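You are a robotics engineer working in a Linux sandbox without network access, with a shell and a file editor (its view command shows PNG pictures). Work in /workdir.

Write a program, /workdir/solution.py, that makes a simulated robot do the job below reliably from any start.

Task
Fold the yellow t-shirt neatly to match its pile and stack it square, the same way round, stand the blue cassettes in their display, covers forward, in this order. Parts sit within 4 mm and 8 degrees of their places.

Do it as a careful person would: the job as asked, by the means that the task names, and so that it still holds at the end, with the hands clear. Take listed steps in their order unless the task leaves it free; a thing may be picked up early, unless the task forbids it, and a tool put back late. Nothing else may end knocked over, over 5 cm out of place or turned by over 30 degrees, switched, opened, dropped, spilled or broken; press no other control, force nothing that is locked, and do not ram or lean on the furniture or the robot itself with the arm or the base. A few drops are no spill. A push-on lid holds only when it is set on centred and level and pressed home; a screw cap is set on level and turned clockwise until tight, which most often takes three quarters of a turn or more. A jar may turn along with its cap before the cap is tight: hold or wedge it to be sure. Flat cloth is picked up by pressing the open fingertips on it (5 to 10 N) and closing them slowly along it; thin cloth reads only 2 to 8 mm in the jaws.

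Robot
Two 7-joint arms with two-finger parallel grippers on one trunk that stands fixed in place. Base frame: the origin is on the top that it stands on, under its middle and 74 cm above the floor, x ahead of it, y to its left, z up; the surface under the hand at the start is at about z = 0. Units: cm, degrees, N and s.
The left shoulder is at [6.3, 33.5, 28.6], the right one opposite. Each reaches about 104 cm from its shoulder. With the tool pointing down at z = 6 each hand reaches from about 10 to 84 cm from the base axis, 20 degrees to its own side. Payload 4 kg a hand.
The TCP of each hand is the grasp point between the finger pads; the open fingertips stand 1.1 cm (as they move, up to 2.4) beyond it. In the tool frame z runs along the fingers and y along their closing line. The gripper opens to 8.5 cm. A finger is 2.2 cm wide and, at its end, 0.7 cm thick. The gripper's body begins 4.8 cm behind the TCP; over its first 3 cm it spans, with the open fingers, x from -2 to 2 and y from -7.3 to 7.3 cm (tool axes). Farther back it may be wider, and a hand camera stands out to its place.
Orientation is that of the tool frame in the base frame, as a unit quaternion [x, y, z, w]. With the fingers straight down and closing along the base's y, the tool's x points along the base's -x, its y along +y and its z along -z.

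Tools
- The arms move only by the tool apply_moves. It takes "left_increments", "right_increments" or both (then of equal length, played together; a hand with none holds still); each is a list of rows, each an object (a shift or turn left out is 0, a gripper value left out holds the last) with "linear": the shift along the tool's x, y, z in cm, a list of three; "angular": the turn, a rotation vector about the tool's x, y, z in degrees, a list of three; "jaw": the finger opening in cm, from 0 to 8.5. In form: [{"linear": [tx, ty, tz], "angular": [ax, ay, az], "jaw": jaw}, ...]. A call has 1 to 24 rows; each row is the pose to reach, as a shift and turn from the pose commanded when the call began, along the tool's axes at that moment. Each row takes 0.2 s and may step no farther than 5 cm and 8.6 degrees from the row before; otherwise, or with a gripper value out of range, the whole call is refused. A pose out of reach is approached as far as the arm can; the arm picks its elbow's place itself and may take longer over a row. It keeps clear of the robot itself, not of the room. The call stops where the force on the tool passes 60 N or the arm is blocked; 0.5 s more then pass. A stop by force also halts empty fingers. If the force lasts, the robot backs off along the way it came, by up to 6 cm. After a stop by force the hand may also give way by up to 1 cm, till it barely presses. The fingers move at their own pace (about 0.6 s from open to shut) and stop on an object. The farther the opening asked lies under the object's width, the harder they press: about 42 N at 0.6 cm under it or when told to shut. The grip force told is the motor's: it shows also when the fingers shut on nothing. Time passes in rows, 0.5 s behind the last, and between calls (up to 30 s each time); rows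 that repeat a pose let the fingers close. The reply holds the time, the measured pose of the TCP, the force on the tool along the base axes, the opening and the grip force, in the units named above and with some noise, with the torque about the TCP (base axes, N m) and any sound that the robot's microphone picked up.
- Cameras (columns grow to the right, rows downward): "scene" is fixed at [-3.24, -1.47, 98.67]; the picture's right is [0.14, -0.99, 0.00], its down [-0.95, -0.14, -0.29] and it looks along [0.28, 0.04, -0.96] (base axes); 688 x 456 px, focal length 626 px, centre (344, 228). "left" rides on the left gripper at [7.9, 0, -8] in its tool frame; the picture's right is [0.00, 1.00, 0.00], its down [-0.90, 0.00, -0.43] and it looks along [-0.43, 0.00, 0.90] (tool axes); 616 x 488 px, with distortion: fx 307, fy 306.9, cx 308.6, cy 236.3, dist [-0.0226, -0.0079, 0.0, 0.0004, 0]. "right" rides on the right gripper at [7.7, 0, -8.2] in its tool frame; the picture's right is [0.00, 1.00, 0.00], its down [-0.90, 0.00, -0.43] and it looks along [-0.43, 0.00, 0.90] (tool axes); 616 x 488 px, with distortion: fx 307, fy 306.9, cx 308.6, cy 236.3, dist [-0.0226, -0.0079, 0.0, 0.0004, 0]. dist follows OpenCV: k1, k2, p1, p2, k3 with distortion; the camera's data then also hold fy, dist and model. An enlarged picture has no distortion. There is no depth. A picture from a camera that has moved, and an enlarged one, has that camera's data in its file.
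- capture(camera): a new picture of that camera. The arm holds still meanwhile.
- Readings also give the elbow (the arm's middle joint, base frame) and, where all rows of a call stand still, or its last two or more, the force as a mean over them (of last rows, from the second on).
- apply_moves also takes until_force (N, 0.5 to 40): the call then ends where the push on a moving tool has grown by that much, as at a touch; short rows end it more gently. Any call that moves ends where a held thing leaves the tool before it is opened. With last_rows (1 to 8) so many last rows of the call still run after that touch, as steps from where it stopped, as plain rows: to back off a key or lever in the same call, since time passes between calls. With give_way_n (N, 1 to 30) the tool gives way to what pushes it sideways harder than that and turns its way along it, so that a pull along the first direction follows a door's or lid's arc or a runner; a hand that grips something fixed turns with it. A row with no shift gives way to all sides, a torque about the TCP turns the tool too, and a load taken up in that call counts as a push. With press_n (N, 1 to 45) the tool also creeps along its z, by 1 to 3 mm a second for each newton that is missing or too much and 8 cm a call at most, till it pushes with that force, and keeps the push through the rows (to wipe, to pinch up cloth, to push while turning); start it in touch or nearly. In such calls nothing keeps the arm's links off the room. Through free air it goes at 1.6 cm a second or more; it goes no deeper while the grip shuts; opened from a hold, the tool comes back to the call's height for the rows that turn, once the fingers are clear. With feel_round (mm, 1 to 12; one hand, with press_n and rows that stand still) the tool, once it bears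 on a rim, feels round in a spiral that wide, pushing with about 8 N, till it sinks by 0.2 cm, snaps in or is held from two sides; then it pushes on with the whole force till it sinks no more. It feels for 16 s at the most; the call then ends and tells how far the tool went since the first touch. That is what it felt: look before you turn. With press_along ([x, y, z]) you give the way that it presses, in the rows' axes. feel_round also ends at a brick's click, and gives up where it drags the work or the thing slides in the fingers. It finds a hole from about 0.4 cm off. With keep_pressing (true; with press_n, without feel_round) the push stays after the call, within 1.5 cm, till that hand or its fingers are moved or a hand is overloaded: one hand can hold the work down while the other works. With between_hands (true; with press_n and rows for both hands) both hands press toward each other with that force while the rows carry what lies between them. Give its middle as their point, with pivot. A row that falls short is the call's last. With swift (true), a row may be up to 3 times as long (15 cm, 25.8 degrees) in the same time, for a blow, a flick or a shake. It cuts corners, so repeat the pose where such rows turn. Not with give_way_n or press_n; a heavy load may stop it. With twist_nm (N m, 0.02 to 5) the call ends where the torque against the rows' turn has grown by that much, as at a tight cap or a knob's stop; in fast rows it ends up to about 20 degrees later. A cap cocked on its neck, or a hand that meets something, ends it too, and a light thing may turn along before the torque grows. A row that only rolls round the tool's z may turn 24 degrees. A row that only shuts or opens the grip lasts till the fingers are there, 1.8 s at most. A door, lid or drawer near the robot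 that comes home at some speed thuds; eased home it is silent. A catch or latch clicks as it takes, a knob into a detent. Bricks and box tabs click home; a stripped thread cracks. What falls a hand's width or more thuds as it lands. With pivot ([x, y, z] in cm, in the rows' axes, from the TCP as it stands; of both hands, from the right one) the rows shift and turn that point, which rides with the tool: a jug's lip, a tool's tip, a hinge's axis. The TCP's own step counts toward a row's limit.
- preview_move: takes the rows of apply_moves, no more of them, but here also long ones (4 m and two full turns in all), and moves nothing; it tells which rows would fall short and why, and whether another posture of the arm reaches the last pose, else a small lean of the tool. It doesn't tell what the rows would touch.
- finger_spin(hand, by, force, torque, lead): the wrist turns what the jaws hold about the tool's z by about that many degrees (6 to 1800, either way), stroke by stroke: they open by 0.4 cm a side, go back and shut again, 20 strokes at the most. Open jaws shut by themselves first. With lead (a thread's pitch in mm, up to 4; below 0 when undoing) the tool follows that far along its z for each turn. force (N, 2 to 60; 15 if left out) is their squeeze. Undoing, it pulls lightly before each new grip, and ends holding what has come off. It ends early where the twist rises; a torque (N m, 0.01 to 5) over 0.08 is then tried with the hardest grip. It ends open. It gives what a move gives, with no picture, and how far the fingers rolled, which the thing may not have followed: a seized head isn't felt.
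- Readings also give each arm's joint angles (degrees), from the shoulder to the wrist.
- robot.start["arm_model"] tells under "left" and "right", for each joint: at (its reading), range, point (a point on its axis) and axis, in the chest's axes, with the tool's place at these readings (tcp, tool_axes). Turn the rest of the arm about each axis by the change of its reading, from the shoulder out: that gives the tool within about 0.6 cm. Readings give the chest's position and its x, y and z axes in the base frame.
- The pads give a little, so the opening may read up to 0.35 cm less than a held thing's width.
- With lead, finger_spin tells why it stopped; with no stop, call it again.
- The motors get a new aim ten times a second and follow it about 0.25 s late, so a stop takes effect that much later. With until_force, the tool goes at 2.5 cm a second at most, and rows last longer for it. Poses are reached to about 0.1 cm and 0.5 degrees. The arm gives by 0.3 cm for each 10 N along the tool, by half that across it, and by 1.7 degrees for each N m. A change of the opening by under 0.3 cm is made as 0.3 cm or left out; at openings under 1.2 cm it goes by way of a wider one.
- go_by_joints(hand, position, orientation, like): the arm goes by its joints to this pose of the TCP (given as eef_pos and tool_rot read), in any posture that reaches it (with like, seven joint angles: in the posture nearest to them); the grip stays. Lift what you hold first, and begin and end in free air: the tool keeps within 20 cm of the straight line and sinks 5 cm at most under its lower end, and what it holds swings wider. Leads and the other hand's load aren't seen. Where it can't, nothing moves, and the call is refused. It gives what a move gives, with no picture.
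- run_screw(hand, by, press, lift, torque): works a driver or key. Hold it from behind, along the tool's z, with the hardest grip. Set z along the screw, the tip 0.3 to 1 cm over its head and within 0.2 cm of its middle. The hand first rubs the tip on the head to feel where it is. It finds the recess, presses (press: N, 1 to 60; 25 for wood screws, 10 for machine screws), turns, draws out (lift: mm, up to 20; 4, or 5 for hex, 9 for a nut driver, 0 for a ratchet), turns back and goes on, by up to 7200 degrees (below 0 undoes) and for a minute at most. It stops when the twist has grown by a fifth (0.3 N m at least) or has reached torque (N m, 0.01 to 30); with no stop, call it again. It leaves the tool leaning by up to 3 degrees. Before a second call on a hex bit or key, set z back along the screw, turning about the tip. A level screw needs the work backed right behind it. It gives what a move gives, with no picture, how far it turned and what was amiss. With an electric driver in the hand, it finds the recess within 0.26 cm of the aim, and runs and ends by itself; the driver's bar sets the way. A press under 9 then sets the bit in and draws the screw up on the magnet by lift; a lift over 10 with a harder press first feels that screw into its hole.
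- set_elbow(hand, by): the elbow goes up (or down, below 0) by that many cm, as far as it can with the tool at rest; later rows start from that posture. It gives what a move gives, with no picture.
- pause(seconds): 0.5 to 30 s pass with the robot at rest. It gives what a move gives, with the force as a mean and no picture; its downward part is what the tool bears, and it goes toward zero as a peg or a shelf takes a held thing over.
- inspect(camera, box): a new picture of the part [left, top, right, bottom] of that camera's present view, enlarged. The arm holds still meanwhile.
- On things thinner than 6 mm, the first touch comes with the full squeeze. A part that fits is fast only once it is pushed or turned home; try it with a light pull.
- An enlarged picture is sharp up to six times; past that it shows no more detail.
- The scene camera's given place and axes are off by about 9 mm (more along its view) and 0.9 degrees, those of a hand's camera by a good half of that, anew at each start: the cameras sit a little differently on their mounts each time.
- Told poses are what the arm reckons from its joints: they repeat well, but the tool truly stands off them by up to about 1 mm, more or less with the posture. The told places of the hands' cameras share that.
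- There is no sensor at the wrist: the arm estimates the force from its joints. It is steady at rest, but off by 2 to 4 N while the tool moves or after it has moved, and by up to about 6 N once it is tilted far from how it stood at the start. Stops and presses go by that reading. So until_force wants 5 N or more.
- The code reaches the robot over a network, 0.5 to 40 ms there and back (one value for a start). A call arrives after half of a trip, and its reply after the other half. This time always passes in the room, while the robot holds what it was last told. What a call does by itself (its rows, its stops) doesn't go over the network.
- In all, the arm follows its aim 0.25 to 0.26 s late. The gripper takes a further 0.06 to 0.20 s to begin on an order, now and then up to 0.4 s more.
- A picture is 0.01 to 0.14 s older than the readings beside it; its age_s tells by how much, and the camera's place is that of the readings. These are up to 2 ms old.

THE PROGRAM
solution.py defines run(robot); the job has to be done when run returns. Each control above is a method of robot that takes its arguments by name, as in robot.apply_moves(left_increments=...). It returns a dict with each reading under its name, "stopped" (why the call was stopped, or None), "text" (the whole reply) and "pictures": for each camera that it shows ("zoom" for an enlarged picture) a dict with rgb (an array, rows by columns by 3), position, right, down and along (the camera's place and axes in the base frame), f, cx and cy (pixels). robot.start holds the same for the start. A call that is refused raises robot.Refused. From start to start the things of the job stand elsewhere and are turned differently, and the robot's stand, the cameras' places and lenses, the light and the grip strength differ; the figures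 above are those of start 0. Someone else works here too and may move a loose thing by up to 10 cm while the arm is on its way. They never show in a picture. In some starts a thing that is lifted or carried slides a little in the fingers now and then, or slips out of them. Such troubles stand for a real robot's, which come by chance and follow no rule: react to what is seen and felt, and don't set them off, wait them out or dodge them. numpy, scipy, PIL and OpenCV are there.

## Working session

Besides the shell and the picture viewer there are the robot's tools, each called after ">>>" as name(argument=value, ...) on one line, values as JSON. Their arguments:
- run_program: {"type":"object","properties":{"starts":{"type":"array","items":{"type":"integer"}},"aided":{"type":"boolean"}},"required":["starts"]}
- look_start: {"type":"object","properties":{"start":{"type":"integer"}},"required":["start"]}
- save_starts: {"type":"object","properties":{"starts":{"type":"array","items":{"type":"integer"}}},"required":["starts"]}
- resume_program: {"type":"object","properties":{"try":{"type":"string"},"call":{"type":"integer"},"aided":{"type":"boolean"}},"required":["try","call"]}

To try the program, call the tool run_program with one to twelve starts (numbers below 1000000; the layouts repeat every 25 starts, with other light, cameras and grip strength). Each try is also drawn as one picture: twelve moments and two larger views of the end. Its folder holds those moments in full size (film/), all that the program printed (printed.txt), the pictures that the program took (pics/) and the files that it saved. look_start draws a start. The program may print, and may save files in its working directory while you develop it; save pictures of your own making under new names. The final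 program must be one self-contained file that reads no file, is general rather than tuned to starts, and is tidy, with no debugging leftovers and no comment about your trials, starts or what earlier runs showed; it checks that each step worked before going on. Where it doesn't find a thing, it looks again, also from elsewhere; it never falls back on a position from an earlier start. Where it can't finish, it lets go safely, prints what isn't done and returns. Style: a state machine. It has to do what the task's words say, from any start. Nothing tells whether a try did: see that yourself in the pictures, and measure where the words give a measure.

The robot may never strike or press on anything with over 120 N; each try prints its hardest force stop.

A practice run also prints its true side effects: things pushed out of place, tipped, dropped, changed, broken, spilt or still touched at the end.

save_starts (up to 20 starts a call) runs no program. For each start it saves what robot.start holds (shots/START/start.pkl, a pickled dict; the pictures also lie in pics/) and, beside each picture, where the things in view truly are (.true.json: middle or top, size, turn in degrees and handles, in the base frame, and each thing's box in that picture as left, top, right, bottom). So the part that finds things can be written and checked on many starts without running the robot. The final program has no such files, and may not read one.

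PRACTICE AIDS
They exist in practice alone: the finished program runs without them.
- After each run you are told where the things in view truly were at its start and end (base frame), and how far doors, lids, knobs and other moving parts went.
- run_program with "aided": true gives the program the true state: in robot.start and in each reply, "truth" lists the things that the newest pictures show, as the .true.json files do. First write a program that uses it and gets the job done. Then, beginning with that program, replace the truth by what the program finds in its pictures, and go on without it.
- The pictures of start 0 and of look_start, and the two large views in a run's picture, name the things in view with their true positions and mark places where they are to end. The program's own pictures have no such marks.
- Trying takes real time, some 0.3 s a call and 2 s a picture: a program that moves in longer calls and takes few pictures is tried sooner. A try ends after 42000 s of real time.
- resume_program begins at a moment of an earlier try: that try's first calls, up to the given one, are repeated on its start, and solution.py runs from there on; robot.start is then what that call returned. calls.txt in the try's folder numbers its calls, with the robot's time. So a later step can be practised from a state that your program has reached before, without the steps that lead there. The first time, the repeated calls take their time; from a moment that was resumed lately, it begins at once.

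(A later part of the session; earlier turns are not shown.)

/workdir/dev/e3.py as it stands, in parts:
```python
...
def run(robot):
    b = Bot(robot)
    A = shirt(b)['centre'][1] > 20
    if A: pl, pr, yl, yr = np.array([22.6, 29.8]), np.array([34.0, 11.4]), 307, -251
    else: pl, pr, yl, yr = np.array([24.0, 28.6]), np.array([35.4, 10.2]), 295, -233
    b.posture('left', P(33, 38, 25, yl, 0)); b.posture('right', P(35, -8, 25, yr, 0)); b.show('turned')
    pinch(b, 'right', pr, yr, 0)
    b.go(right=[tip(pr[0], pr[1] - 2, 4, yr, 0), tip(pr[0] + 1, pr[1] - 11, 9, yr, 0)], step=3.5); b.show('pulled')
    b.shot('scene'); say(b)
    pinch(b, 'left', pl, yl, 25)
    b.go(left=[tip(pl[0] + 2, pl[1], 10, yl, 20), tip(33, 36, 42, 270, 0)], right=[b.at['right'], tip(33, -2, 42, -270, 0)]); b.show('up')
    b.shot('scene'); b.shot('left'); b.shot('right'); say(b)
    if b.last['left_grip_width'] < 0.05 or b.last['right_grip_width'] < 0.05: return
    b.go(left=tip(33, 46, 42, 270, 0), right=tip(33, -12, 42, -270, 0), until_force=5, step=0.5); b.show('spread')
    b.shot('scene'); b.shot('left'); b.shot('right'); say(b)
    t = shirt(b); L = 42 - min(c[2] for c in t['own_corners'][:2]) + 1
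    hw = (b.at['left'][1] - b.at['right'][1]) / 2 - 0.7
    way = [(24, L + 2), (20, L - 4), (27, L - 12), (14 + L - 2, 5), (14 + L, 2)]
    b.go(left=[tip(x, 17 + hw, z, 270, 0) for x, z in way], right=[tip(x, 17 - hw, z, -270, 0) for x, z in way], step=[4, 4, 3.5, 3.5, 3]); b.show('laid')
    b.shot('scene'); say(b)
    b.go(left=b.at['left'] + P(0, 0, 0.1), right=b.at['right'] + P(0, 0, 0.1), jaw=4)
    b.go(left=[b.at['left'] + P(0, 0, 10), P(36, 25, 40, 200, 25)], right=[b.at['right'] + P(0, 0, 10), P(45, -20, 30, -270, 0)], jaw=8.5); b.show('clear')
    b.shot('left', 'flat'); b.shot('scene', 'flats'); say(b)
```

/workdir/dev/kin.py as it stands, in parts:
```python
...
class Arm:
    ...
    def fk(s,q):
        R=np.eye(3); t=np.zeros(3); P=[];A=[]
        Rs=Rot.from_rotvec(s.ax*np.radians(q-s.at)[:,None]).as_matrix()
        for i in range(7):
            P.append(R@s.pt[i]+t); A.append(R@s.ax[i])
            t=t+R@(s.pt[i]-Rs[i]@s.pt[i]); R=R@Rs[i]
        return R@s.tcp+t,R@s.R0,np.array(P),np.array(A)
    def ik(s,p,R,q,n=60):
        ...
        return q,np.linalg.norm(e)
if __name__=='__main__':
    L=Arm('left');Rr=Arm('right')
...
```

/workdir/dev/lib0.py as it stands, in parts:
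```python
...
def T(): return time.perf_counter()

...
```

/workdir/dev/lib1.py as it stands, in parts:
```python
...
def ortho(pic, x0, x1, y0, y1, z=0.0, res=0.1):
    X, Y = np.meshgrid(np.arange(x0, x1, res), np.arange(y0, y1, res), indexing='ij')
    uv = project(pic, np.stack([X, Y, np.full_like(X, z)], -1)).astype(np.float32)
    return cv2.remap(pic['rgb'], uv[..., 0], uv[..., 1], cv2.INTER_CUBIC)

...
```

View /workdir/dev/v0.png

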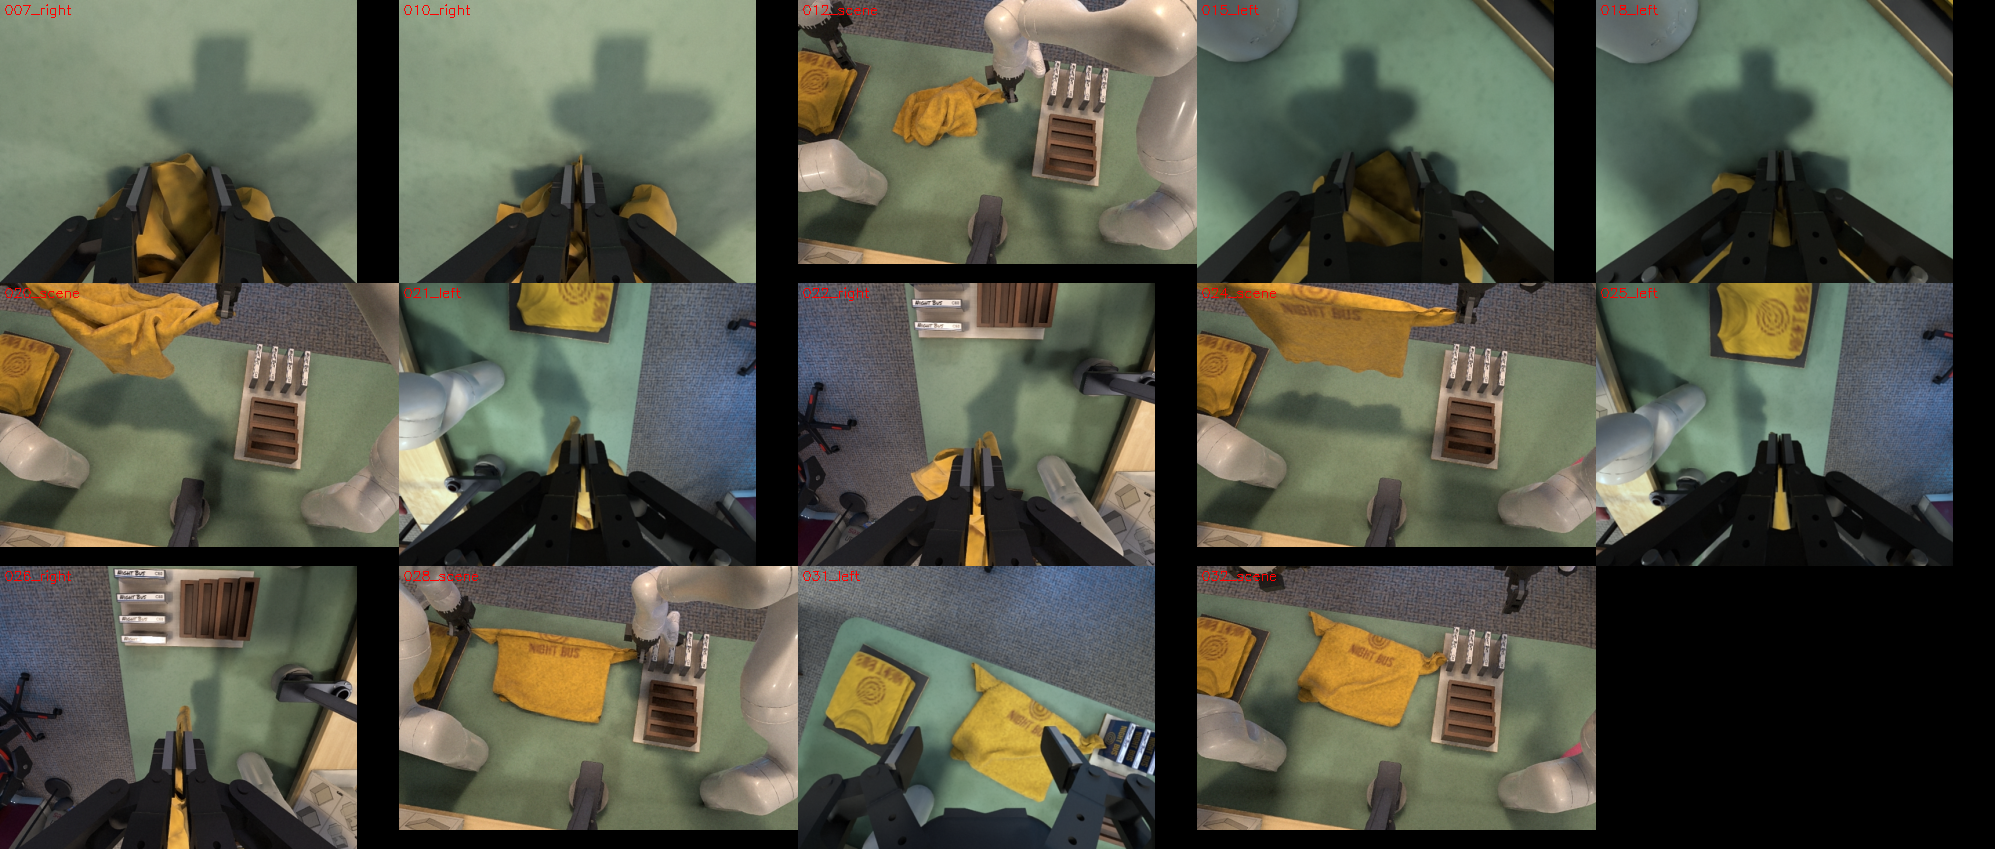

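```bash
cd /workdir && cat > dev/vo.py <<'E'
import sys; sys.path.insert(0,'/workdir/dev')
from lib1 import *
import json
def load(f):
    if f.endswith('.pkl'): return pickle.load(open(f,'rb'))
    pic={k:(np.array(v) if isinstance(v,list) else v) for k,v in json.load(open(f[:-4]+'.json')).items()}
    pic['rgb']=cv2.imread(f)[:,:,::-1].copy(); return pic,None
def view(f,x0=0,x1=56,y0=-16,y1=70,z=0.4,res=0.1):
    pic,tr=load(f)
    o=ortho(pic,x0,x1,y0,y1,z,res)[:,:,::-1].copy()
    for x in range(int(math.ceil(x0/10))*10,int(x1),10):
        for y in range(int(math.ceil(y0/10))*10,int(y1),10):
            cv2.drawMarker(o,(int((y-y0)/res),int((x-x0)/res)),(255,255,255),0,6)
        cv2.putText(o,str(x),(0,int((x-x0)/res)+4),0,0.4,(255,255,255))
    for y in range(int(math.ceil(y0/10))*10,int(y1),10): cv2.putText(o,str(y),(int((y-y0)/res)-8,10),0,0.4,(255,255,255))
    for t in tr or []:
        if 'kids' in t['name']:
            for n,q in zip(['h0','h1','s0','s1','neck'],t['own_corners']+[t['neck']]):
                c=(int((q[1]-y0)/res),int((q[0]-x0)/res)); cv2.circle(o,c,3,(255,0,0),-1); cv2.putText(o,n,c,0,0.4,(255,0,0),1)
    cv2.putText(o,'/'.join(f.split('/')[1:]),(4,o.shape[0]-5),0,0.45,(0,0,255))
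    return o
def grid(ims,cols):
    H=max(i.shape[0] for i in ims); W=max(i.shape[1] for i in ims); rows=-(-len(ims)//cols)
    M=np.zeros((rows*H,cols*W,3),np.uint8)
    for k,im in enumerate(ims): M[k//cols*H:k//cols*H+im.shape[0],k%cols*W:k%cols*W+im.shape[1]]=im
    return M
if __name__=='__main__':
    cols=int(sys.argv[1]); box=[float(v) for v in sys.argv[2].split(',')]
    cv2.imwrite('/workdir/dev/v.png',grid([view(f,*box) for f in sys.argv[3:]],cols))
E
python3 dev/vo.py 2 8,56,-14,70,0.4,0.09 runs/008_start0/flat.pkl runs/008_start0/flats.pkl runs/008_start0/pics/028_scene.png runs/008_start1/pics/012_scene.png
```

```text
(no output)
```

View /workdir/dev/v.png

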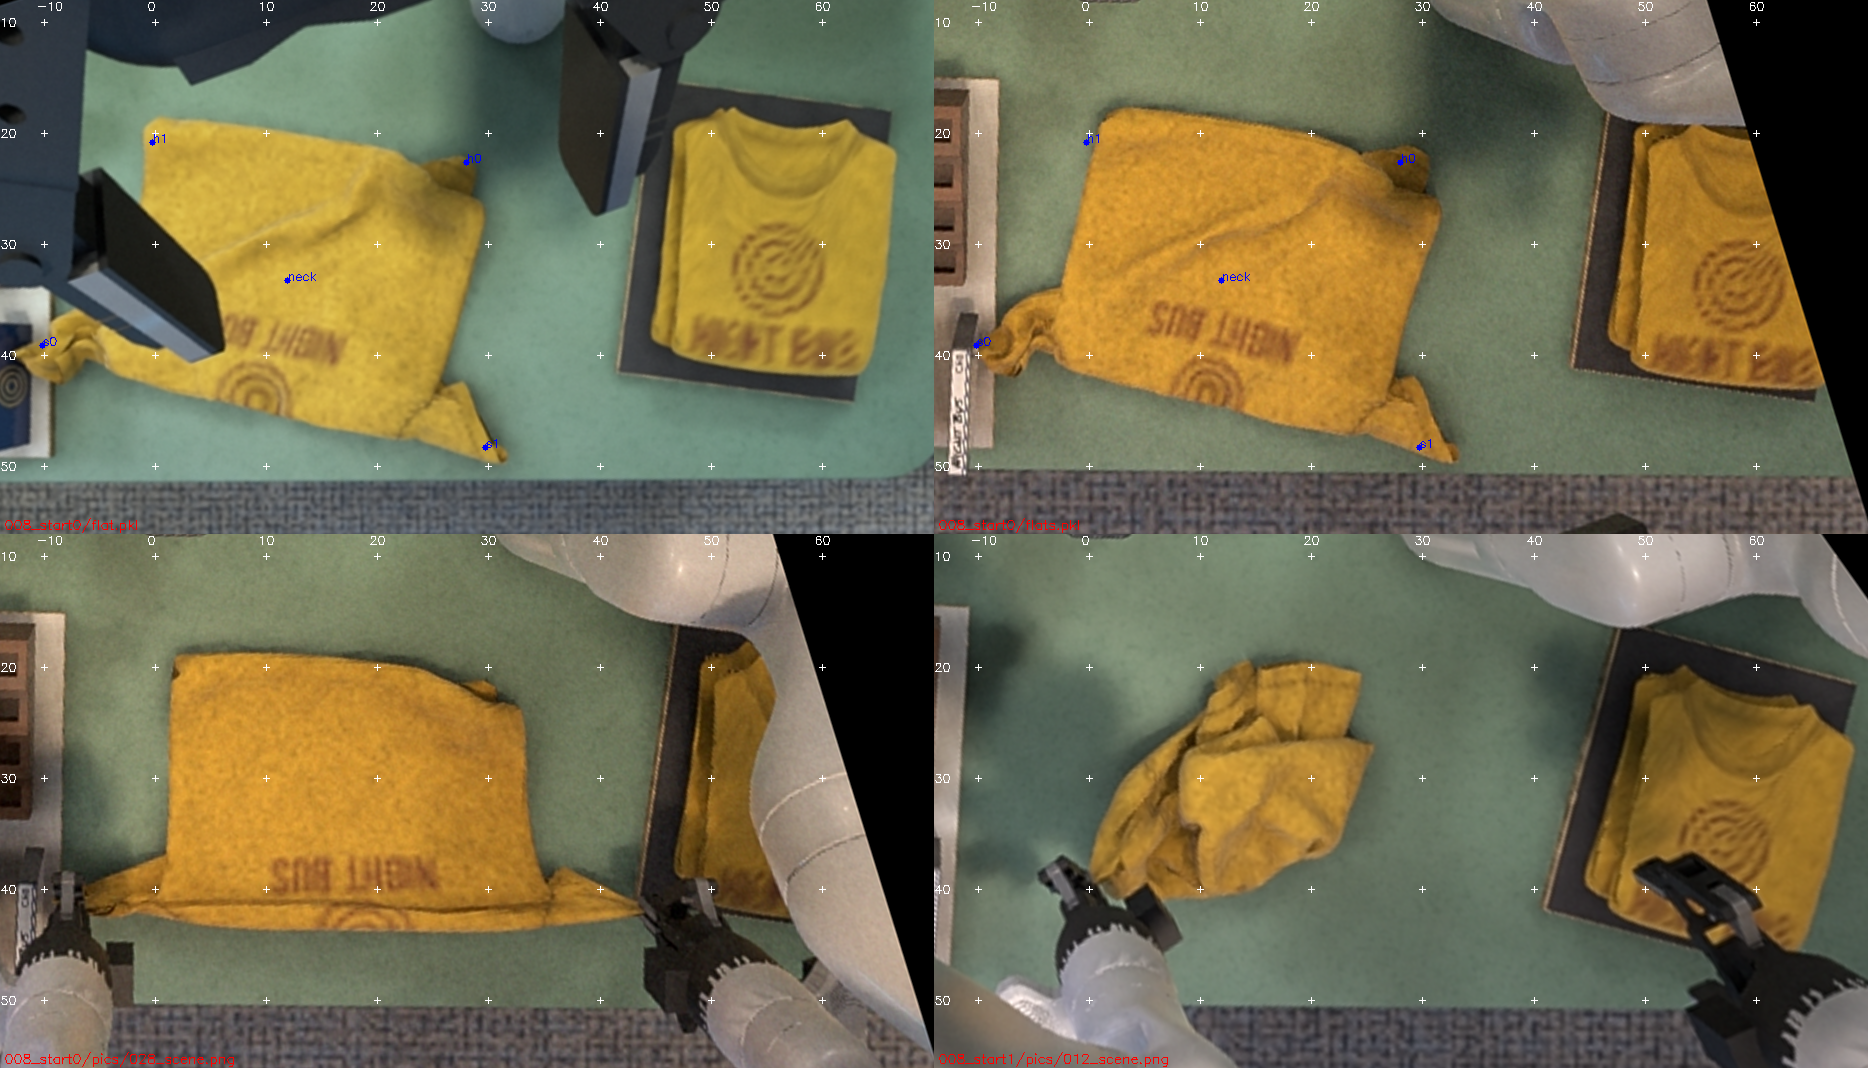

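```bash
cd /workdir
cat > dev/core.py <<'E'
import math

import cv2
import numpy as np
from scipy.spatial.transform import Rotation

HANDS = ("left", "right")
SHOULDER = {"left": np.array([6.0, 33.0, 28.6]), "right": np.array([6.0, -33.0, 28.6])}
UPPER_ARM, FOREARM, WRIST_TO_TIP = 42.1, 31.4, 33.4
TIP = 2.4                       # shut fingertips beyond the TCP
TOOL_DOWN = np.diag([1.0, -1.0, -1.0])


def unit(angle):
    return np.array([math.cos(math.radians(angle)), math.sin(math.radians(angle))])


def heading(v):
    return math.degrees(math.atan2(v[1], v[0]))


def nearest_turn(angle, to, period=360):
    return to + (angle - to + period / 2) % period - period / 2


def norm(v):
    return float(np.linalg.norm(v))


def pose(xy, z, cam, lean=(0, 0)):
    """A hand pose: the place of the shut fingertips, the heading of the camera's side of the
    hand, and the way in which the fingers lean from straight down (degrees, along x and y)."""
    return np.array([xy[0], xy[1], z, cam, lean[0], lean[1]], float)


def tool_frames(poses):
    """The TCP positions and tool axes of an array of hand poses."""
    poses = np.atleast_2d(poses)
    zero = np.zeros(len(poses))
    lean = Rotation.from_rotvec(np.column_stack([poses[:, 5], -poses[:, 4], zero]), degrees=True)
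    spin = Rotation.from_rotvec(np.column_stack([zero, zero, poses[:, 3]]), degrees=True)
    axes = (lean * spin).as_matrix() @ TOOL_DOWN
    return poses[:, :3] - TIP * axes[:, :, 2], axes


def azimuth(hand, xy):
    return heading(np.asarray(xy[:2]) - SHOULDER[hand][:2])


def in_reach(hand, tips, leans):
    """Whether the elbow and the wrist stay well inside their ranges, with the elbow up."""
    angle = np.radians(np.linalg.norm(leans, axis=-1, keepdims=True))
    along = np.concatenate([np.radians(leans) * np.sinc(angle / np.pi), -np.cos(angle)], axis=-1)
    wrist = tips - WRIST_TO_TIP * along - SHOULDER[hand]
    span = np.linalg.norm(wrist, axis=-1)
    flat = np.linalg.norm(wrist[..., :2], axis=-1)
    bend = np.arccos(np.clip((span ** 2 + FOREARM ** 2 - UPPER_ARM ** 2) / (2 * span * FOREARM), -1, 1))
    slope = np.arctan2(wrist[..., 2], flat) - bend
    forearm = np.concatenate([wrist[..., :2] * (np.cos(slope) / flat)[..., None], np.sin(slope)[..., None]], axis=-1)
    return (span > 26.3) & (span < 71.5) & (flat > 16) & ((forearm * along).sum(-1) > math.cos(math.radians(108)))


def leaned(hand, poses, way=None):
    """The poses, leaned as little as the arm needs: toward or from its base, or along `way`."""
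    poses = np.array(np.atleast_2d(poses))
    if way is None:
        way = poses[:, :2] - SHOULDER[hand][:2]
        way = way / np.linalg.norm(way, axis=1, keepdims=True)
    amounts = np.array(sorted(range(-60, 61), key=abs), float)
    leans = poses[:, None, 4:] + amounts[None, :, None] * np.atleast_2d(way)[:, None, :]
    first = in_reach(hand, poses[:, None, :3], leans).argmax(axis=1)
    poses[:, 4:] = leans[np.arange(len(poses)), first]
    return poses


class Arms:
    """Moves the two hands along paths of poses given in the base frame."""

    def __init__(self, robot):
        self.robot = robot
        self.reading = dict(robot.start)
        self.at = {}
        for hand in HANDS:
            self.at[hand] = pose((0, 0), 0, azimuth(hand, self.reading[hand + "_eef_pos"]))
            self.at[hand] = self.measured(hand)

    def frame(self, hand):
        return (np.array(self.reading[hand + "_eef_pos"], float),
                Rotation.from_quat(self.reading[hand + "_tool_rot"]).as_matrix())

    def measured(self, hand):
        tcp, axes = self.frame(hand)
        along = axes[:, 2]
        lean = along[:2] / max(norm(along[:2]), 1e-9) * math.degrees(math.acos(min(1.0, -along[2])))
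        upright = Rotation.from_rotvec([-lean[1], lean[0], 0], degrees=True).as_matrix() @ axes
        tip = tcp + TIP * along
        return pose(tip, tip[2], nearest_turn(heading(upright[:, 0]), self.at[hand][3]), lean)

    def width(self, hand):
        return self.reading[hand + "_grip_width"]

    def play(self, rows, **options):
        """Plays rows of (pose, jaw) for one hand or both. False if the move ended early."""
        count = max(len(r) for r in rows.values())
        rows = {h: r + [(r[-1][0], None)] * (count - len(r)) for h, r in rows.items()}
        first = 0
        while first < count:
            last = first + 1
            while last < min(count, first + 24) and all(abs(r[last][0][3] - self.at[h][3]) < 150 for h, r in rows.items()):
                last += 1
            increments = {}
            for hand, r in rows.items():
                tcps, axes = tool_frames([self.at[hand]] + [p for p, _ in r[first:last]])
                shifts = (tcps[1:] - tcps[0]) @ axes[0]
                turns = Rotation.from_matrix(axes[0].T @ axes[1:]).as_rotvec(degrees=True)
                increments[hand + "_increments"] = [
                    dict(linear=s.tolist(), angular=t.tolist(), **({} if jaw is None else {"jaw": float(jaw)}))
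                    for s, t, (_, jaw) in zip(shifts, turns, r[first:last])]
            self.reading.update(self.robot.apply_moves(**increments, **options))
            early = bool(self.reading["stopped"])
            for hand, r in rows.items():
                self.at[hand] = r[last - 1][0].copy()
                now = self.measured(hand)
                off, turned = norm(now[:3] - self.at[hand][:3]), norm(now[3:] - self.at[hand][3:])
                if early or "press_n" in options or off > 0.35 or turned > 2:
                    self.at[hand] = now
                early = early or ("press_n" not in options and (off > 1.5 or turned > 6))
            if early:
                return False
            first = last
        return True

    def rows(self, paths, step=4.7, start=None):
        """Cuts the straight legs through the waypoints into rows that the hands play together."""
        legs = max(len(p) for p in paths.values())
        steps = np.broadcast_to(step, legs)
        share = np.linspace(0, 1, 13)[1:, None]
        dense, cost = {}, 0
        for hand, path in paths.items():
            points = [(start or self.at)[hand]] + list(path) + [path[-1]] * (legs - len(path))
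            line = np.vstack([a + (b - a) * share for a, b in zip(points, points[1:])])
            dense[hand] = np.vstack([points[0], leaned(hand, line)])
            tcps, _ = tool_frames(dense[hand])
            shift = np.linalg.norm(np.diff(tcps, axis=0), axis=1) / np.repeat(steps, len(share))
            turn = np.linalg.norm(np.diff(dense[hand][:, 3:], axis=0), axis=1) / 8.0
            cost = np.maximum(cost, np.maximum(shift, turn))
        total = np.concatenate([[0], np.cumsum(cost + 1e-6)])
        marks = np.linspace(0, total[-1], max(1, math.ceil(total[-1])) + 1)[1:]
        return {hand: [(np.array([np.interp(m, total, column) for column in line.T]), None) for m in marks]
                for hand, line in dense.items()}

    def go(self, paths, step=4.7, jaw=None, **options):
        rows = self.rows(paths, step)
        return self.play({h: [(p, jaw) for p, _ in r] for h, r in rows.items()}, **options)

    def repost(self, hand, goal):
        """Goes to the pose by the joints, ending with the elbow up."""
        goal = leaned(hand, goal)[0]
        tcp, axes = tool_frames(goal)
        turn = azimuth(hand, goal)
        side = -1 if hand == "left" else 1
        self.reading.update(self.robot.go_by_joints(
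            hand=hand, position=tcp[0].tolist(), orientation=Rotation.from_matrix(axes[0]).as_quat().tolist(),
            like=[side * turn, 20, 0, 100, 0, 60, side * (goal[3] - turn)]))
        self.at[hand] = goal
        self.at[hand] = self.measured(hand)

    def picture(self, camera):
        reply = self.robot.capture(camera=camera)
        self.reading.update(reply)
        return dict(reply["pictures"][camera])
E
cat > dev/mock.py <<'E'
"""Kinematic stand-in for the robot: follows rows by IK, reports joint limits and clearances."""
import sys; sys.path.insert(0,'/workdir/dev')
import numpy as np, pickle
from scipy.spatial.transform import Rotation as Rot
from kin import Arm
def seg(a,b,r,n=8): return [(a+(b-a)*k/(n-1),r) for k in range(n)]
class Mock:
    class Refused(Exception): pass
    def __init__(s,start=0,verbose=True):
        s.start=pickle.load(open(f'/workdir/shots/{start}/start.pkl','rb'))
        s.arm={h:Arm(h,s.start) for h in('left','right')}; s.q={h:a.at.copy() for h,a in s.arm.items()}
        s.cmd={h:s.arm[h].fk(s.q[h])[:2] for h in s.arm}; s.jaw={h:8.5 for h in s.arm}; s.t=0; s.verbose=verbose; s.n=0; s.bad=[]
    def parts(s,h):
        p,R,P,A=s.arm[h].fk(s.q[h]); T=lambda x,y,z:p+R@np.array([x,y,z]); w=1.5+s.jaw[h]*0.55
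        d={'base':seg(P[1]*[1,1,0],P[1],4.7),'upper':seg(P[1],P[3],4.6,12),'fore':seg(P[3],P[5],4.3,10),'wrist':seg(P[5],T(0,0,-11),4.2),
           'vision':seg(T(6,-3,-17),T(6,3,-17),2.5,3),'cam':seg(T(8.3,-1,-9.5),T(8.3,1,-9.5),2.6,2),
           'body':seg(T(0,-w,-6),T(0,w,-6),2.0,4),'fing':seg(T(0,-s.jaw[h]/2-.4,1),T(0,-s.jaw[h]/2-.8,-4),1,3)+seg(T(0,s.jaw[h]/2+.4,1),T(0,s.jaw[h]/2+.8,-4),1,3)}
        return {k:(np.array([c for c,_ in v]),v[0][1]) for k,v in d.items()}
    def clear(s):
        L,R=s.parts('left'),s.parts('right'); out=[]
        D=lambda a,b:np.linalg.norm(a[0][:,None]-b[0][None],axis=2).min()-a[1]-b[1]
        for a in L:
            for b in R: out.append((D(L[a],R[b]),'L.%s-R.%s'%(a,b)))
        pole=(np.array([[-7,0,z] for z in range(0,80,3)],float),3.0); foot=(np.array([[x,0,z] for x in(-4,0,1) for z in(2,6,9)],float),5.0)
        for n,X in(('L',L),('R',R)):
            for a in('wrist','vision','cam','body','fing'):
                out+=[(D(X[a],X['base']),f'{n}.{a}-base'),(D(X[a],X['upper']),f'{n}.{a}-upper'),(D(X[a],foot),f'{n}.{a}-post')]
                if a!='fing':
                    out.append(((X[a][0][:,2].min()-X[a][1])+(0 if X[a][0][:,0].min()<53 else 50),f'{n}.{a}-table'))
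            for a in X: out.append((D(X[a],pole),f'{n}.{a}-pole'))
            if getattr(s,'boxes',None):
                for a in('vision','cam','body','fing'):
                    for nm,(lo,hi) in s.boxes.items():
                        out.append((np.linalg.norm(X[a][0]-np.clip(X[a][0],lo,hi),axis=1).min()-X[a][1],f'{n}.{a}-{nm}'))
        return min(out)
    def reply(s):
        r={'t':round(s.t,1),'stopped':None,'text':'','pictures':{}}
        for h in s.arm:
            p,R=s.cmd[h]; r[h+'_eef_pos']=p.tolist(); r[h+'_tool_rot']=Rot.from_matrix(R).as_quat().tolist(); r[h+'_ft_force']=[0,0,0]
            r[h+'_grip_width']=max(s.jaw[h],0.4); r[h+'_finger_force']=0; r[h+'_joint angles']=s.q[h].round().tolist()
        return r
    def apply_moves(s,left_increments=None,right_increments=None,**kw):
        rows={h:v for h,v in(('left',left_increments),('right',right_increments)) if v}; c0=dict(s.cmd); n=len(next(iter(rows.values()))); s.n+=1
        assert n<=24 and all(len(v)==n for v in rows.values())
        worst=(99,''); err=(0,'')
        for i in range(n):
            for h,v in rows.items():
                p0,R0=c0[h]; p=p0+R0@np.array(v[i]['linear']); R=R0@Rot.from_rotvec(v[i]['angular'],degrees=True).as_matrix()
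                st=np.linalg.norm(p-s.cmd[h][0]); tu=np.degrees(Rot.from_matrix(R@s.cmd[h][1].T).magnitude())
                if not kw.get('swift') and (st>5 or tu>8.6): raise s.Refused(f'{h} row {i} step {st} turn {tu}')
                s.cmd[h]=(p,R); s.jaw[h]=v[i].get('jaw',s.jaw[h]); s.q[h],e=s.arm[h].ik(p,R,s.q[h]); err=max(err,(e,h))
            worst=min(worst,s.clear())
        s.t+=0.2*n+0.5
        if worst[0]<1.5 or err[0]>0.1: s.bad.append((s.n,worst,err))
        if s.verbose: print('  call %d t %.1f rows %d clear %.1f %s'%(s.n,s.t,n,*worst),'IK ERR %.1f %s'%err if err[0]>0.1 else '',*[f'{h[0]}{s.cmd[h][0].round().astype(int).tolist()} q{s.q[h].round().astype(int).tolist()}' for h in rows])
        return s.reply()
    def go_by_joints(s,hand,position,orientation,like):
        R=Rot.from_quat(orientation).as_matrix(); s.q[hand],e=s.arm[hand].ik(position,R,like,200); s.cmd[hand]=(np.array(position),R); s.t+=5
        if s.verbose: print('  joints',hand,s.q[hand].round(),round(e,2))
        return s.reply()
    def capture(s,camera):
        r=s.reply(); r['pictures']={camera:dict(s.start['pictures'][camera])}; return r
    def pause(s,seconds): s.t+=seconds; r=s.reply(); return r
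E
cat > dev/see0.py <<'E'


RES = 0.15                      # cm per cell of a map of the table
MAP_X, MAP_Y = np.arange(-6, 62, RES), np.arange(-16, 48, RES)


def project(picture, points):
    d = np.asarray(points, np.float32) - picture["position"].astype(np.float32)
    depth = np.maximum(d @ picture["along"].astype(np.float32), 1e-3)
    x, y = d @ picture["right"].astype(np.float32) / depth, d @ picture["down"].astype(np.float32) / depth
    if "dist" in picture:
        k1, k2, p1, p2, k3 = [float(k) for k in picture["dist"]]
        r2 = np.minimum(x * x + y * y, 3.0)
        gain = 1 + r2 * (k1 + r2 * (k2 + r2 * k3))
        x, y = x * gain + 2 * p1 * x * y + p2 * (r2 + 2 * x * x), y * gain + p1 * (r2 + 2 * y * y) + 2 * p2 * x * y
    return picture["cx"] + picture["f"] * x, picture["cy"] + picture.get("fy", picture["f"]) * y


def top_view(picture, z=0.3):
    x, y = np.meshgrid(MAP_X, MAP_Y, indexing="ij")
    u, v = project(picture, np.stack([x, y, np.full_like(x, z)], -1))
    return cv2.remap(picture["rgb"], u, v, cv2.INTER_LINEAR)


def yellow(rgb):
    r, g, b = cv2.split(cv2.GaussianBlur(rgb, (0, 0), 1).astype(np.float32))
    return ((r - b) / (r + g + b + 20) > 0.2) & (r > 0.92 * g) & (g - b > 0.12 * (r + g + b))


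def cloth_mask(view):
    mask = cv2.morphologyEx(yellow(view).astype(np.uint8), cv2.MORPH_CLOSE, np.ones((3, 3), np.uint8))
    outline = max(cv2.findContours(mask, cv2.RETR_EXTERNAL, cv2.CHAIN_APPROX_NONE)[0], key=cv2.contourArea)
    mask = cv2.drawContours(np.zeros_like(mask), [outline], 0, 1, -1)
    return mask, np.column_stack([MAP_X[outline[:, 0, 1]], MAP_Y[outline[:, 0, 0]]])


def corners(outline, reach=2.2):
    """Convex corners of an outline: (place, heading of the outward bisector, angle)."""
    n = int(reach / RES)
    a, b = np.roll(outline, n, 0) - outline, np.roll(outline, -n, 0) - outline
    sign = np.sign(np.sum(outline[:, 0] * np.roll(outline[:, 1], -1) - outline[:, 1] * np.roll(outline[:, 0], -1)))
    angle = np.degrees(np.arctan2(sign * (b[:, 0] * a[:, 1] - b[:, 1] * a[:, 0]), (a * b).sum(1))) % 360
    lowest = np.min([np.roll(angle, k) for k in range(-n, n + 1)], axis=0)
    return [(outline[i], heading(-a[i] / norm(a[i]) - b[i] / norm(b[i])), angle[i])
            for i in np.flatnonzero((angle <= lowest) & (angle < 140))]
E
cat > dev/t1.py <<'E'
import sys; sys.path.insert(0,'dev')
exec(open('dev/core.py').read()+open('dev/see0.py').read())
from vo import load,grid
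ims=[]
for f in ['runs/004_start0/heap.pkl','runs/008_start1/pics/012_scene.png','runs/008_start0/flats.pkl']:
    pic,_=load(f); v=top_view(pic); m,o=cloth_mask(v); im=v[:,:,::-1].copy()
    for p in o: im[int((p[0]-MAP_X[0])/RES+.5),int((p[1]-MAP_Y[0])/RES+.5)]=(0,0,255)
    for p,d,a in corners(o):
        print(p.round(1),round(d),round(a)); cv2.circle(im,(int((p[1]-MAP_Y[0])/RES),int((p[0]-MAP_X[0])/RES)),3,(255,0,0),-1)
    print(); ims.append(im)
cv2.imwrite('dev/v.png',grid(ims,3))
E
python3 dev/t1.py
```

```text
[19.1 20.9] -159 122
[27.8 11.8] -90 121
[33.3 10.1] -92 99
[38.4 15.7] -13 130
[35.3 26.2] 34 128
[31.5 29.6] 60 128
[21.5 30.8] 123 106
[18.8 26.6] 169 95

[20.  13.1] -158 128
[38.7  0.4] -62 116
[40.5  3.1] -9 130
[36.5 21.4] 37 139
[27.3 25.3] 109 102
[20.9 24.2] 120 103

[18.3  1.6] -139 129
[ 39.9 -10. ] -83 103
[41.9 -7.4] 3 112
[49.4 33.1] 58 56
[42.6 29.9] 137 126
[27.  31.6] 102 131
[26.9 31.6] 102 131
[21.8 30.1] 133 110
```

View /workdir/dev/v.png

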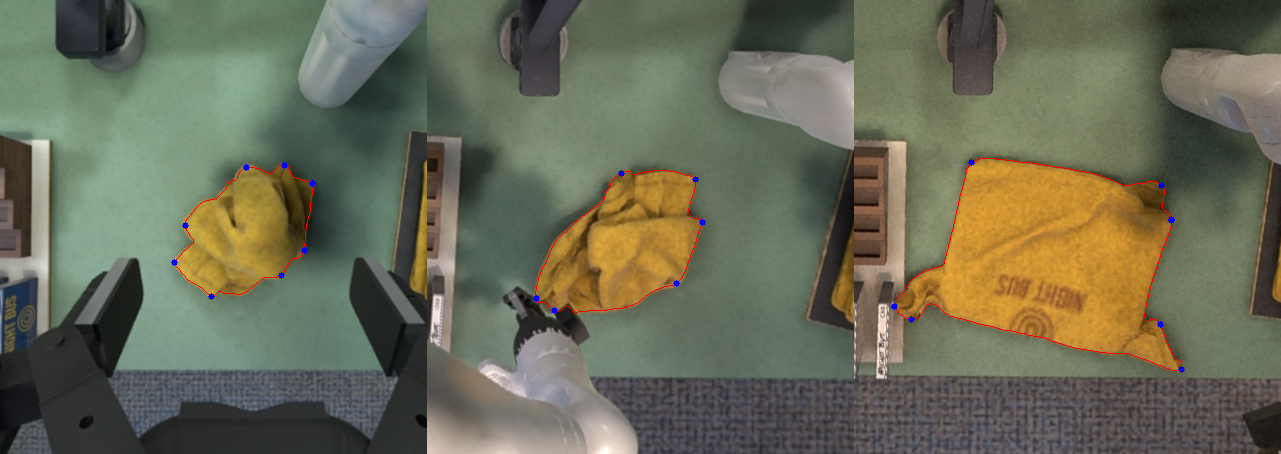

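```bash
cd /workdir && cat > dev/dbg.py <<'E'


import pickle, time
T0 = time.time()
def show(arms, tag):
    L = arms.reading
    print(tag, 't', L['t'], 'real %.0f' % (time.time() - T0), *[f"{h[0]} {np.round(arms.measured(h),1).tolist()} w{L[h+'_grip_width']}" for h in HANDS], L['stopped'] and L['stopped'][:70] or '',
          *[l[:160] for l in L['text'].split('\n') if l and not l.startswith(('left_', 'right_', 'chest', 't:', 'left joints allow', 'right joints allow', 'taken', 'stopped'))], sep=' | ')
def truth(arms):
    for t in arms.reading.get('truth') or []:
        if 'kids' in t['name']: return t
def keep(arms, cam, name):
    pic = arms.picture(cam)
    pickle.dump((pic, arms.reading.get('truth')), open(name + '.pkl', 'wb'))
    t = truth(arms)
    if t: print('   TRUE', name, t['own_corners'], t['neck'], t['lies_open'], t['top_z'], t.get('corners'))
    return pic
E
cat > dev/e4.py <<'E'


def up(p, dz):
    q = p.copy(); q[2] += dz
    return q


def back(p, d):
    q = p.copy(); q[:3] -= d * tool_frames(p)[1][0][:, 2]
    return q


def pinch(arms, goals, opening=4.0, over=8, via=None):
    goals = {h: leaned(h, g, unit(g[3]))[0] for h, g in goals.items()}
    paths = {h: (via or {}).get(h, []) + [up(g, over), up(g, 0.5)] for h, g in goals.items()}
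    n = max(map(len, paths.values()))
    ok = arms.go(paths, step=[4.7] * (n - 1) + [3.5], jaw=opening); show(arms, 'low')
    if not ok: raise RuntimeError('short')
    arms.play({h: [(arms.at[h], j) for j in (None, None, None, opening * .72, opening * .45, opening * .2, 0)] for h in goals}, press_n=7); show(arms, 'pinched')
    if min(arms.width(h) for h in goals) < 0.05: raise RuntimeError('empty')


def lay(arms, paths, step, opening=2.5, rise=7):
    rows = arms.rows(paths, step)
    ends = {h: r[-1][0] for h, r in rows.items()}
    away = arms.rows({h: [back(p, rise)] for h, p in ends.items()}, 3.5, ends)
    arms.play({h: rows[h] + [(ends[h], None), (ends[h], opening)] + away[h] for h in rows}); show(arms, 'laid')


def run(robot):
    arms = Arms(robot)
    var = VARIANTS.get(round(robot.start['left_eef_pos'][1], 1), 0); print('variant', var)
    arms.repost('left', pose((30, 27, 32), 32, -10)); arms.repost('right', pose((36, -10), 20, -60))
    found = corners(cloth_mask(top_view(keep(arms, 'left', 'a_heap')))[1])
    a, b = max(((p, q) for p in found for q in found if p[0][1] <= q[0][1]), key=lambda pq: norm(pq[0][0] - pq[1][0]) - 0.03 * (pq[0][2] + pq[1][2]))
    print('pair', a, b)
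    pr = a[0] - 1.7 * unit(a[1])
    pinch(arms, {'right': pose(pr, 0, nearest_turn(a[1], -40))})
    g = arms.at['right']
    arms.go({'right': [pose(pr + 2 * unit(a[1]), 4, g[3]), pose((38, 0), 9, -50)]}, step=3.5); show(arms, 'pulled')
    found = corners(cloth_mask(top_view(keep(arms, 'left', 'b_pulled')))[1])
    b = max(found, key=lambda c: norm(c[0] - arms.at['right'][:2]) - 0.03 * c[2]); print('second', b)
    pl = b[0] - 1.7 * unit(b[1])
    pinch(arms, {'left': pose(pl, 0, -22)}, over=11)
    u, v, c = unit(-15), unit(73), np.array([30., 5])
    two = lambda c, half, z: {'left': pose(c - half * u, z, -15), 'right': pose(c + half * u, z, -15)}
    ways = lambda *ws: {h: [w[h] for w in ws] for h in HANDS}
    arms.go(ways({'left': pose(pl + [1, -2], 12, -20), 'right': pose((42, 0), 14, -35)}, two(c, 22, 32))); show(arms, 'up')
    arms.go(ways(two(c, 28, 32)), step=0.5, until_force=5); show(arms, 'taut'); keep(arms, 'scene', 'c_taut')
    half = norm(arms.at['left'][:2] - arms.at['right'][:2]) / 2 - 0.7
    lay(arms, ways(two(c + 8 * v, half, 25), two(c + 18 * v, half - 1, 16), two(c + 26 * v, 20, 8), two(c + 30 * v, 16, 2.5)), 3.6)
    arms.go({'left': [up(arms.at['left'], 8), pose((29, 20), 38, -10)], 'right': [up(arms.at['right'], 8), pose((52, 0), 22, 60)]}, jaw=4); show(arms, 'look')
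    keep(arms, 'left', 'd_first'); keep(arms, 'scene', 'd_first_scene')
    t = truth(arms); h0, h1 = [np.array(p[:2]) for p in t['own_corners'][:2]]
    near, far = (h0, h1) if h0[0] < h1[0] else (h1, h0)
    swap = near is h0; d = heading(far - near); print('swap', swap, near, far)
    if swap:
        pinch(arms, {'left': pose(far, 0, d - 180), 'right': pose(near, 0, d)},
              via={'left': [pose((38, 26), 25, -90), pose(far + [0, 6], 16, d - 170)], 'right': [pose((32, -4), 18, 30), pose(near + [0, -6], 16, d)]})
    else:
        pinch(arms, {'left': pose(near, 0, d), 'right': pose(far, 0, d + 180)}, via={'left': [pose(near + [2, 3], 20, d)], 'right': [pose(far + [3, 0], 16, d + 160)]})
    half = norm(arms.at['left'][:2] - arms.at['right'][:2]) / 2
    a0 = heading(arms.at['left'][:2] - arms.at['right'][:2]); a0 = nearest_turn(a0, 90)
    c0 = (near + far) / 2
    def hem(c, a, z, half=half, lean=(0, 0)):
        return {'left': pose(np.array(c) + half * unit(a), z, a - 180, lean), 'right': pose(np.array(c) - half * unit(a), z, a)}
    arms.go(ways(hem(c0 + [1, 6], a0, 22), hem(c0 + [5, 12], a0, 40), hem((42, 20), (a0 + 100) / 2, 42), hem((54, 19), 100, 40), hem((56, 19), 100, 22))); show(arms, 'hung'); keep(arms, 'scene', 'e_hung')
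    ax = unit(10); end = np.array([12., 11.5])
    lay(arms, ways(hem(end + 36 * ax, 100, 6), hem(end + 12 * ax, 100, 3), hem(end + 2 * ax, 100, 2, lean=(-22, 0)), hem(end, 100, 0.8, half - 0.5, (-26, 0))), 3.6)
    look = pose((30, 14), 40, 0)
    arms.go({'left': [pose((22, 24), 20, -60), look], 'right': [pose((20, -8), 18, 60), pose((22, -20), 22, 0)]}, jaw=4); show(arms, 'look')
    keep(arms, 'left', 'f_flat')
    t = truth(arms); pts = [np.array(p[:2]) for p in t['own_corners']]
    o = (pts[0] + pts[1]) / 2; ax = np.array(t['neck'][:2]) - o; L = norm(ax); ax /= L; sd = np.array([-ax[1], ax[0]]); th = heading(ax)
    o = o - ax * 0
    for sign in (1, -1):
        H = max(pts[:2], key=lambda p: sign * (p - o) @ sd); S = max(pts[2:], key=lambda p: sign * (p - o) @ sd)
        S = S - sign * sd * 0.5; S[0] = min(S[0], 47.5)
        if var == 0:   # jaws close along the fold line
            cr, cl = (th - 85 if sign > 0 else th + 90), th - 90 * sign
            l0 = {'right': sd * 20 if sign > 0 else sd * 0, 'left': sd * 0}
        else:          # jaws close across the fold line
            cr, cl = th, th
            l0 = {'right': -ax * 20 if sign > 0 else sd * 0, 'left': sd * 0}
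        if var == 0 and sign < 0: cl = th + 90
        goals = {'right': pose(H, 0, cr, l0['right']), 'left': pose(S, 0, cl, l0['left'])}
        pinch(arms, goals, via={'right': [pose(H + [4, -8], 16, cr, l0['right'])], 'left': [pose(S + [0, 3], 18, cl)]}, over=10)
        paths = {}
        for h in HANDS:
            g = arms.at[h]; dist = sign * (g[:2] - o) @ sd - 9.0; foot = g[:2] - sign * sd * dist
            l1 = sign * sd * (0 if var == 2 else 22 if h == 'right' else 30)
            if h == 'right' and sign < 0: l1 = l1 - ax * 10
            paths[h] = [pose(foot + sign * sd * dist * math.cos(k), 0.72 * dist * math.sin(k) + 1.0 * k / math.pi, g[3], g[4:] + (l1 - g[4:]) * k / math.pi) for k in np.radians([30, 60, 90, 120, 150, 180])]
        lay(arms, paths, 3.2)
        arms.go({'left': [up(arms.at['left'], 6), pose((32, 16), 36, (arms.at['left'][3]) * 0.5)], 'right': [up(arms.at['right'], 5), pose((17, -8), 20, 0)]}, jaw=4); show(arms, 'look')
        keep(arms, 'left', 'g_fold%d' % sign)
    # collar over the hem
    top = o + ax * (L - 3.5); top = top - ax * max(0, (top[0] - 46.5) / ax[0]); below = L - (top - o) @ ax
    pinch(arms, {'left': pose(top + 7.3 * sd, 0, th + 90, -sd * 12), 'right': pose(top - 7.3 * sd, 0, th - 90, sd * 12)}, via={'right': [pose((38, -2), 20, -40)], 'left': [pose((40, 30), 24, 40)]})
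    g = {h: arms.at[h] for h in HANDS}; R = 22.9 - below
    def at(along, z, lean=0): return {h: pose(g[h][:2] + ax * along, z, g[h][3], g[h][4:] + ax * lean) for h in HANDS}
    lay(arms, ways(at(7, 2), *[at(7 - R + R * math.cos(k), 0.85 * R * math.sin(k) + 2, 20 * k / math.pi) for k in np.radians([30, 60, 90, 120, 150, 180])]), 3.6)
    arms.go({'left': [up(arms.at['left'], 8), pose((30, 16), 32, 40)], 'right': [up(arms.at['right'], 8), pose((25, -12), 22, -40)]}, jaw=4); show(arms, 'look')
    keep(arms, 'left', 'h_packet'); keep(arms, 'scene', 'h_packet_scene')

VARIANTS = {3.1: 0, 2.6: 0, 6.8: 1, 5.5: 1, 3.8: 2, 4.8: 2}
E
cat dev/core.py dev/see0.py dev/dbg.py dev/e4.py > solution.py
cat > dev/t2.py <<'E'
import sys,os; sys.path.insert(0,'/workdir/dev')
from mock import Mock
src=open('/workdir/solution.py').read(); os.makedirs('/tmp/mk',exist_ok=True); os.chdir('/tmp/mk')
for var,swap in((0,True),(1,False),(2,True)):
    G={}; exec(src,G); np=G['np']
    heap=pickle=__import__('pickle').load(open('/workdir/runs/004_start0/heap.pkl','rb'))[0]
    st={}
    def keep(arms,cam,name): st['n']=name; return heap
    def truth(arms):
        if st['n'].startswith('d_'): return {'own_corners':[[17,13,0],[45,4,0]][::1 if swap else -1]}
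        return {'own_corners':[[9.6,25,0],[14.4,-2.3,0],[40,38,0],[47,-4,0]],'neck':[49,18,0]}
    G['keep']=keep;G['truth']=truth;G['VARIANTS']={3.1:var}
    m=Mock(0,verbose=False); m.boxes={'tapes':(np.array([12,-29,0]),np.array([47,-11,7.9])),'pile':(np.array([17,44,0]),np.array([42,66,5.1]))}
    def show(arms,tag):
        if m.bad: print('   ',tag,[(n,round(w[0],1),w[1],round(e[0],1),e[1]) for n,w,e in m.bad]); m.bad=[]
    G['show']=show
    try: G['run'](m)
    finally: print('var',var,'t',m.t,'calls',m.n)
E
python3 dev/t2.py 2>&1 | grep -v '^pair\|^second'
```

```text
variant 0
    laid [(8, np.float64(0.7), 'L.fing-base', np.float64(0.0), 'left')]
swap True [17 13] [45  4]
    hung [(13, np.float64(1.4), 'L.upper-R.wrist', np.float64(0.0), 'left')]
var 0 t 94.4 calls 28
variant 1
    laid [(8, np.float64(0.7), 'L.fing-base', np.float64(0.0), 'left')]
swap False [17 13] [45  4]
    low [(15, np.float64(0.6), 'L.base-R.body', np.float64(0.0), 'right')]
    pinched [(16, np.float64(0.6), 'L.base-R.body', np.float64(0.0), 'right')]
var 1 t 85.00000000000003 calls 26
variant 2
    laid [(8, np.float64(0.7), 'L.fing-base', np.float64(0.0), 'left')]
swap True [17 13] [45  4]
    hung [(13, np.float64(1.4), 'L.upper-R.wrist', np.float64(0.0), 'left')]
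    low [(17, np.float64(0.6), 'L.base-R.body', np.float64(0.0), 'right')]
    pinched [(18, np.float64(0.6), 'L.base-R.body', np.float64(0.0), 'right')]
var 2 t 89.00000000000001 calls 28
```

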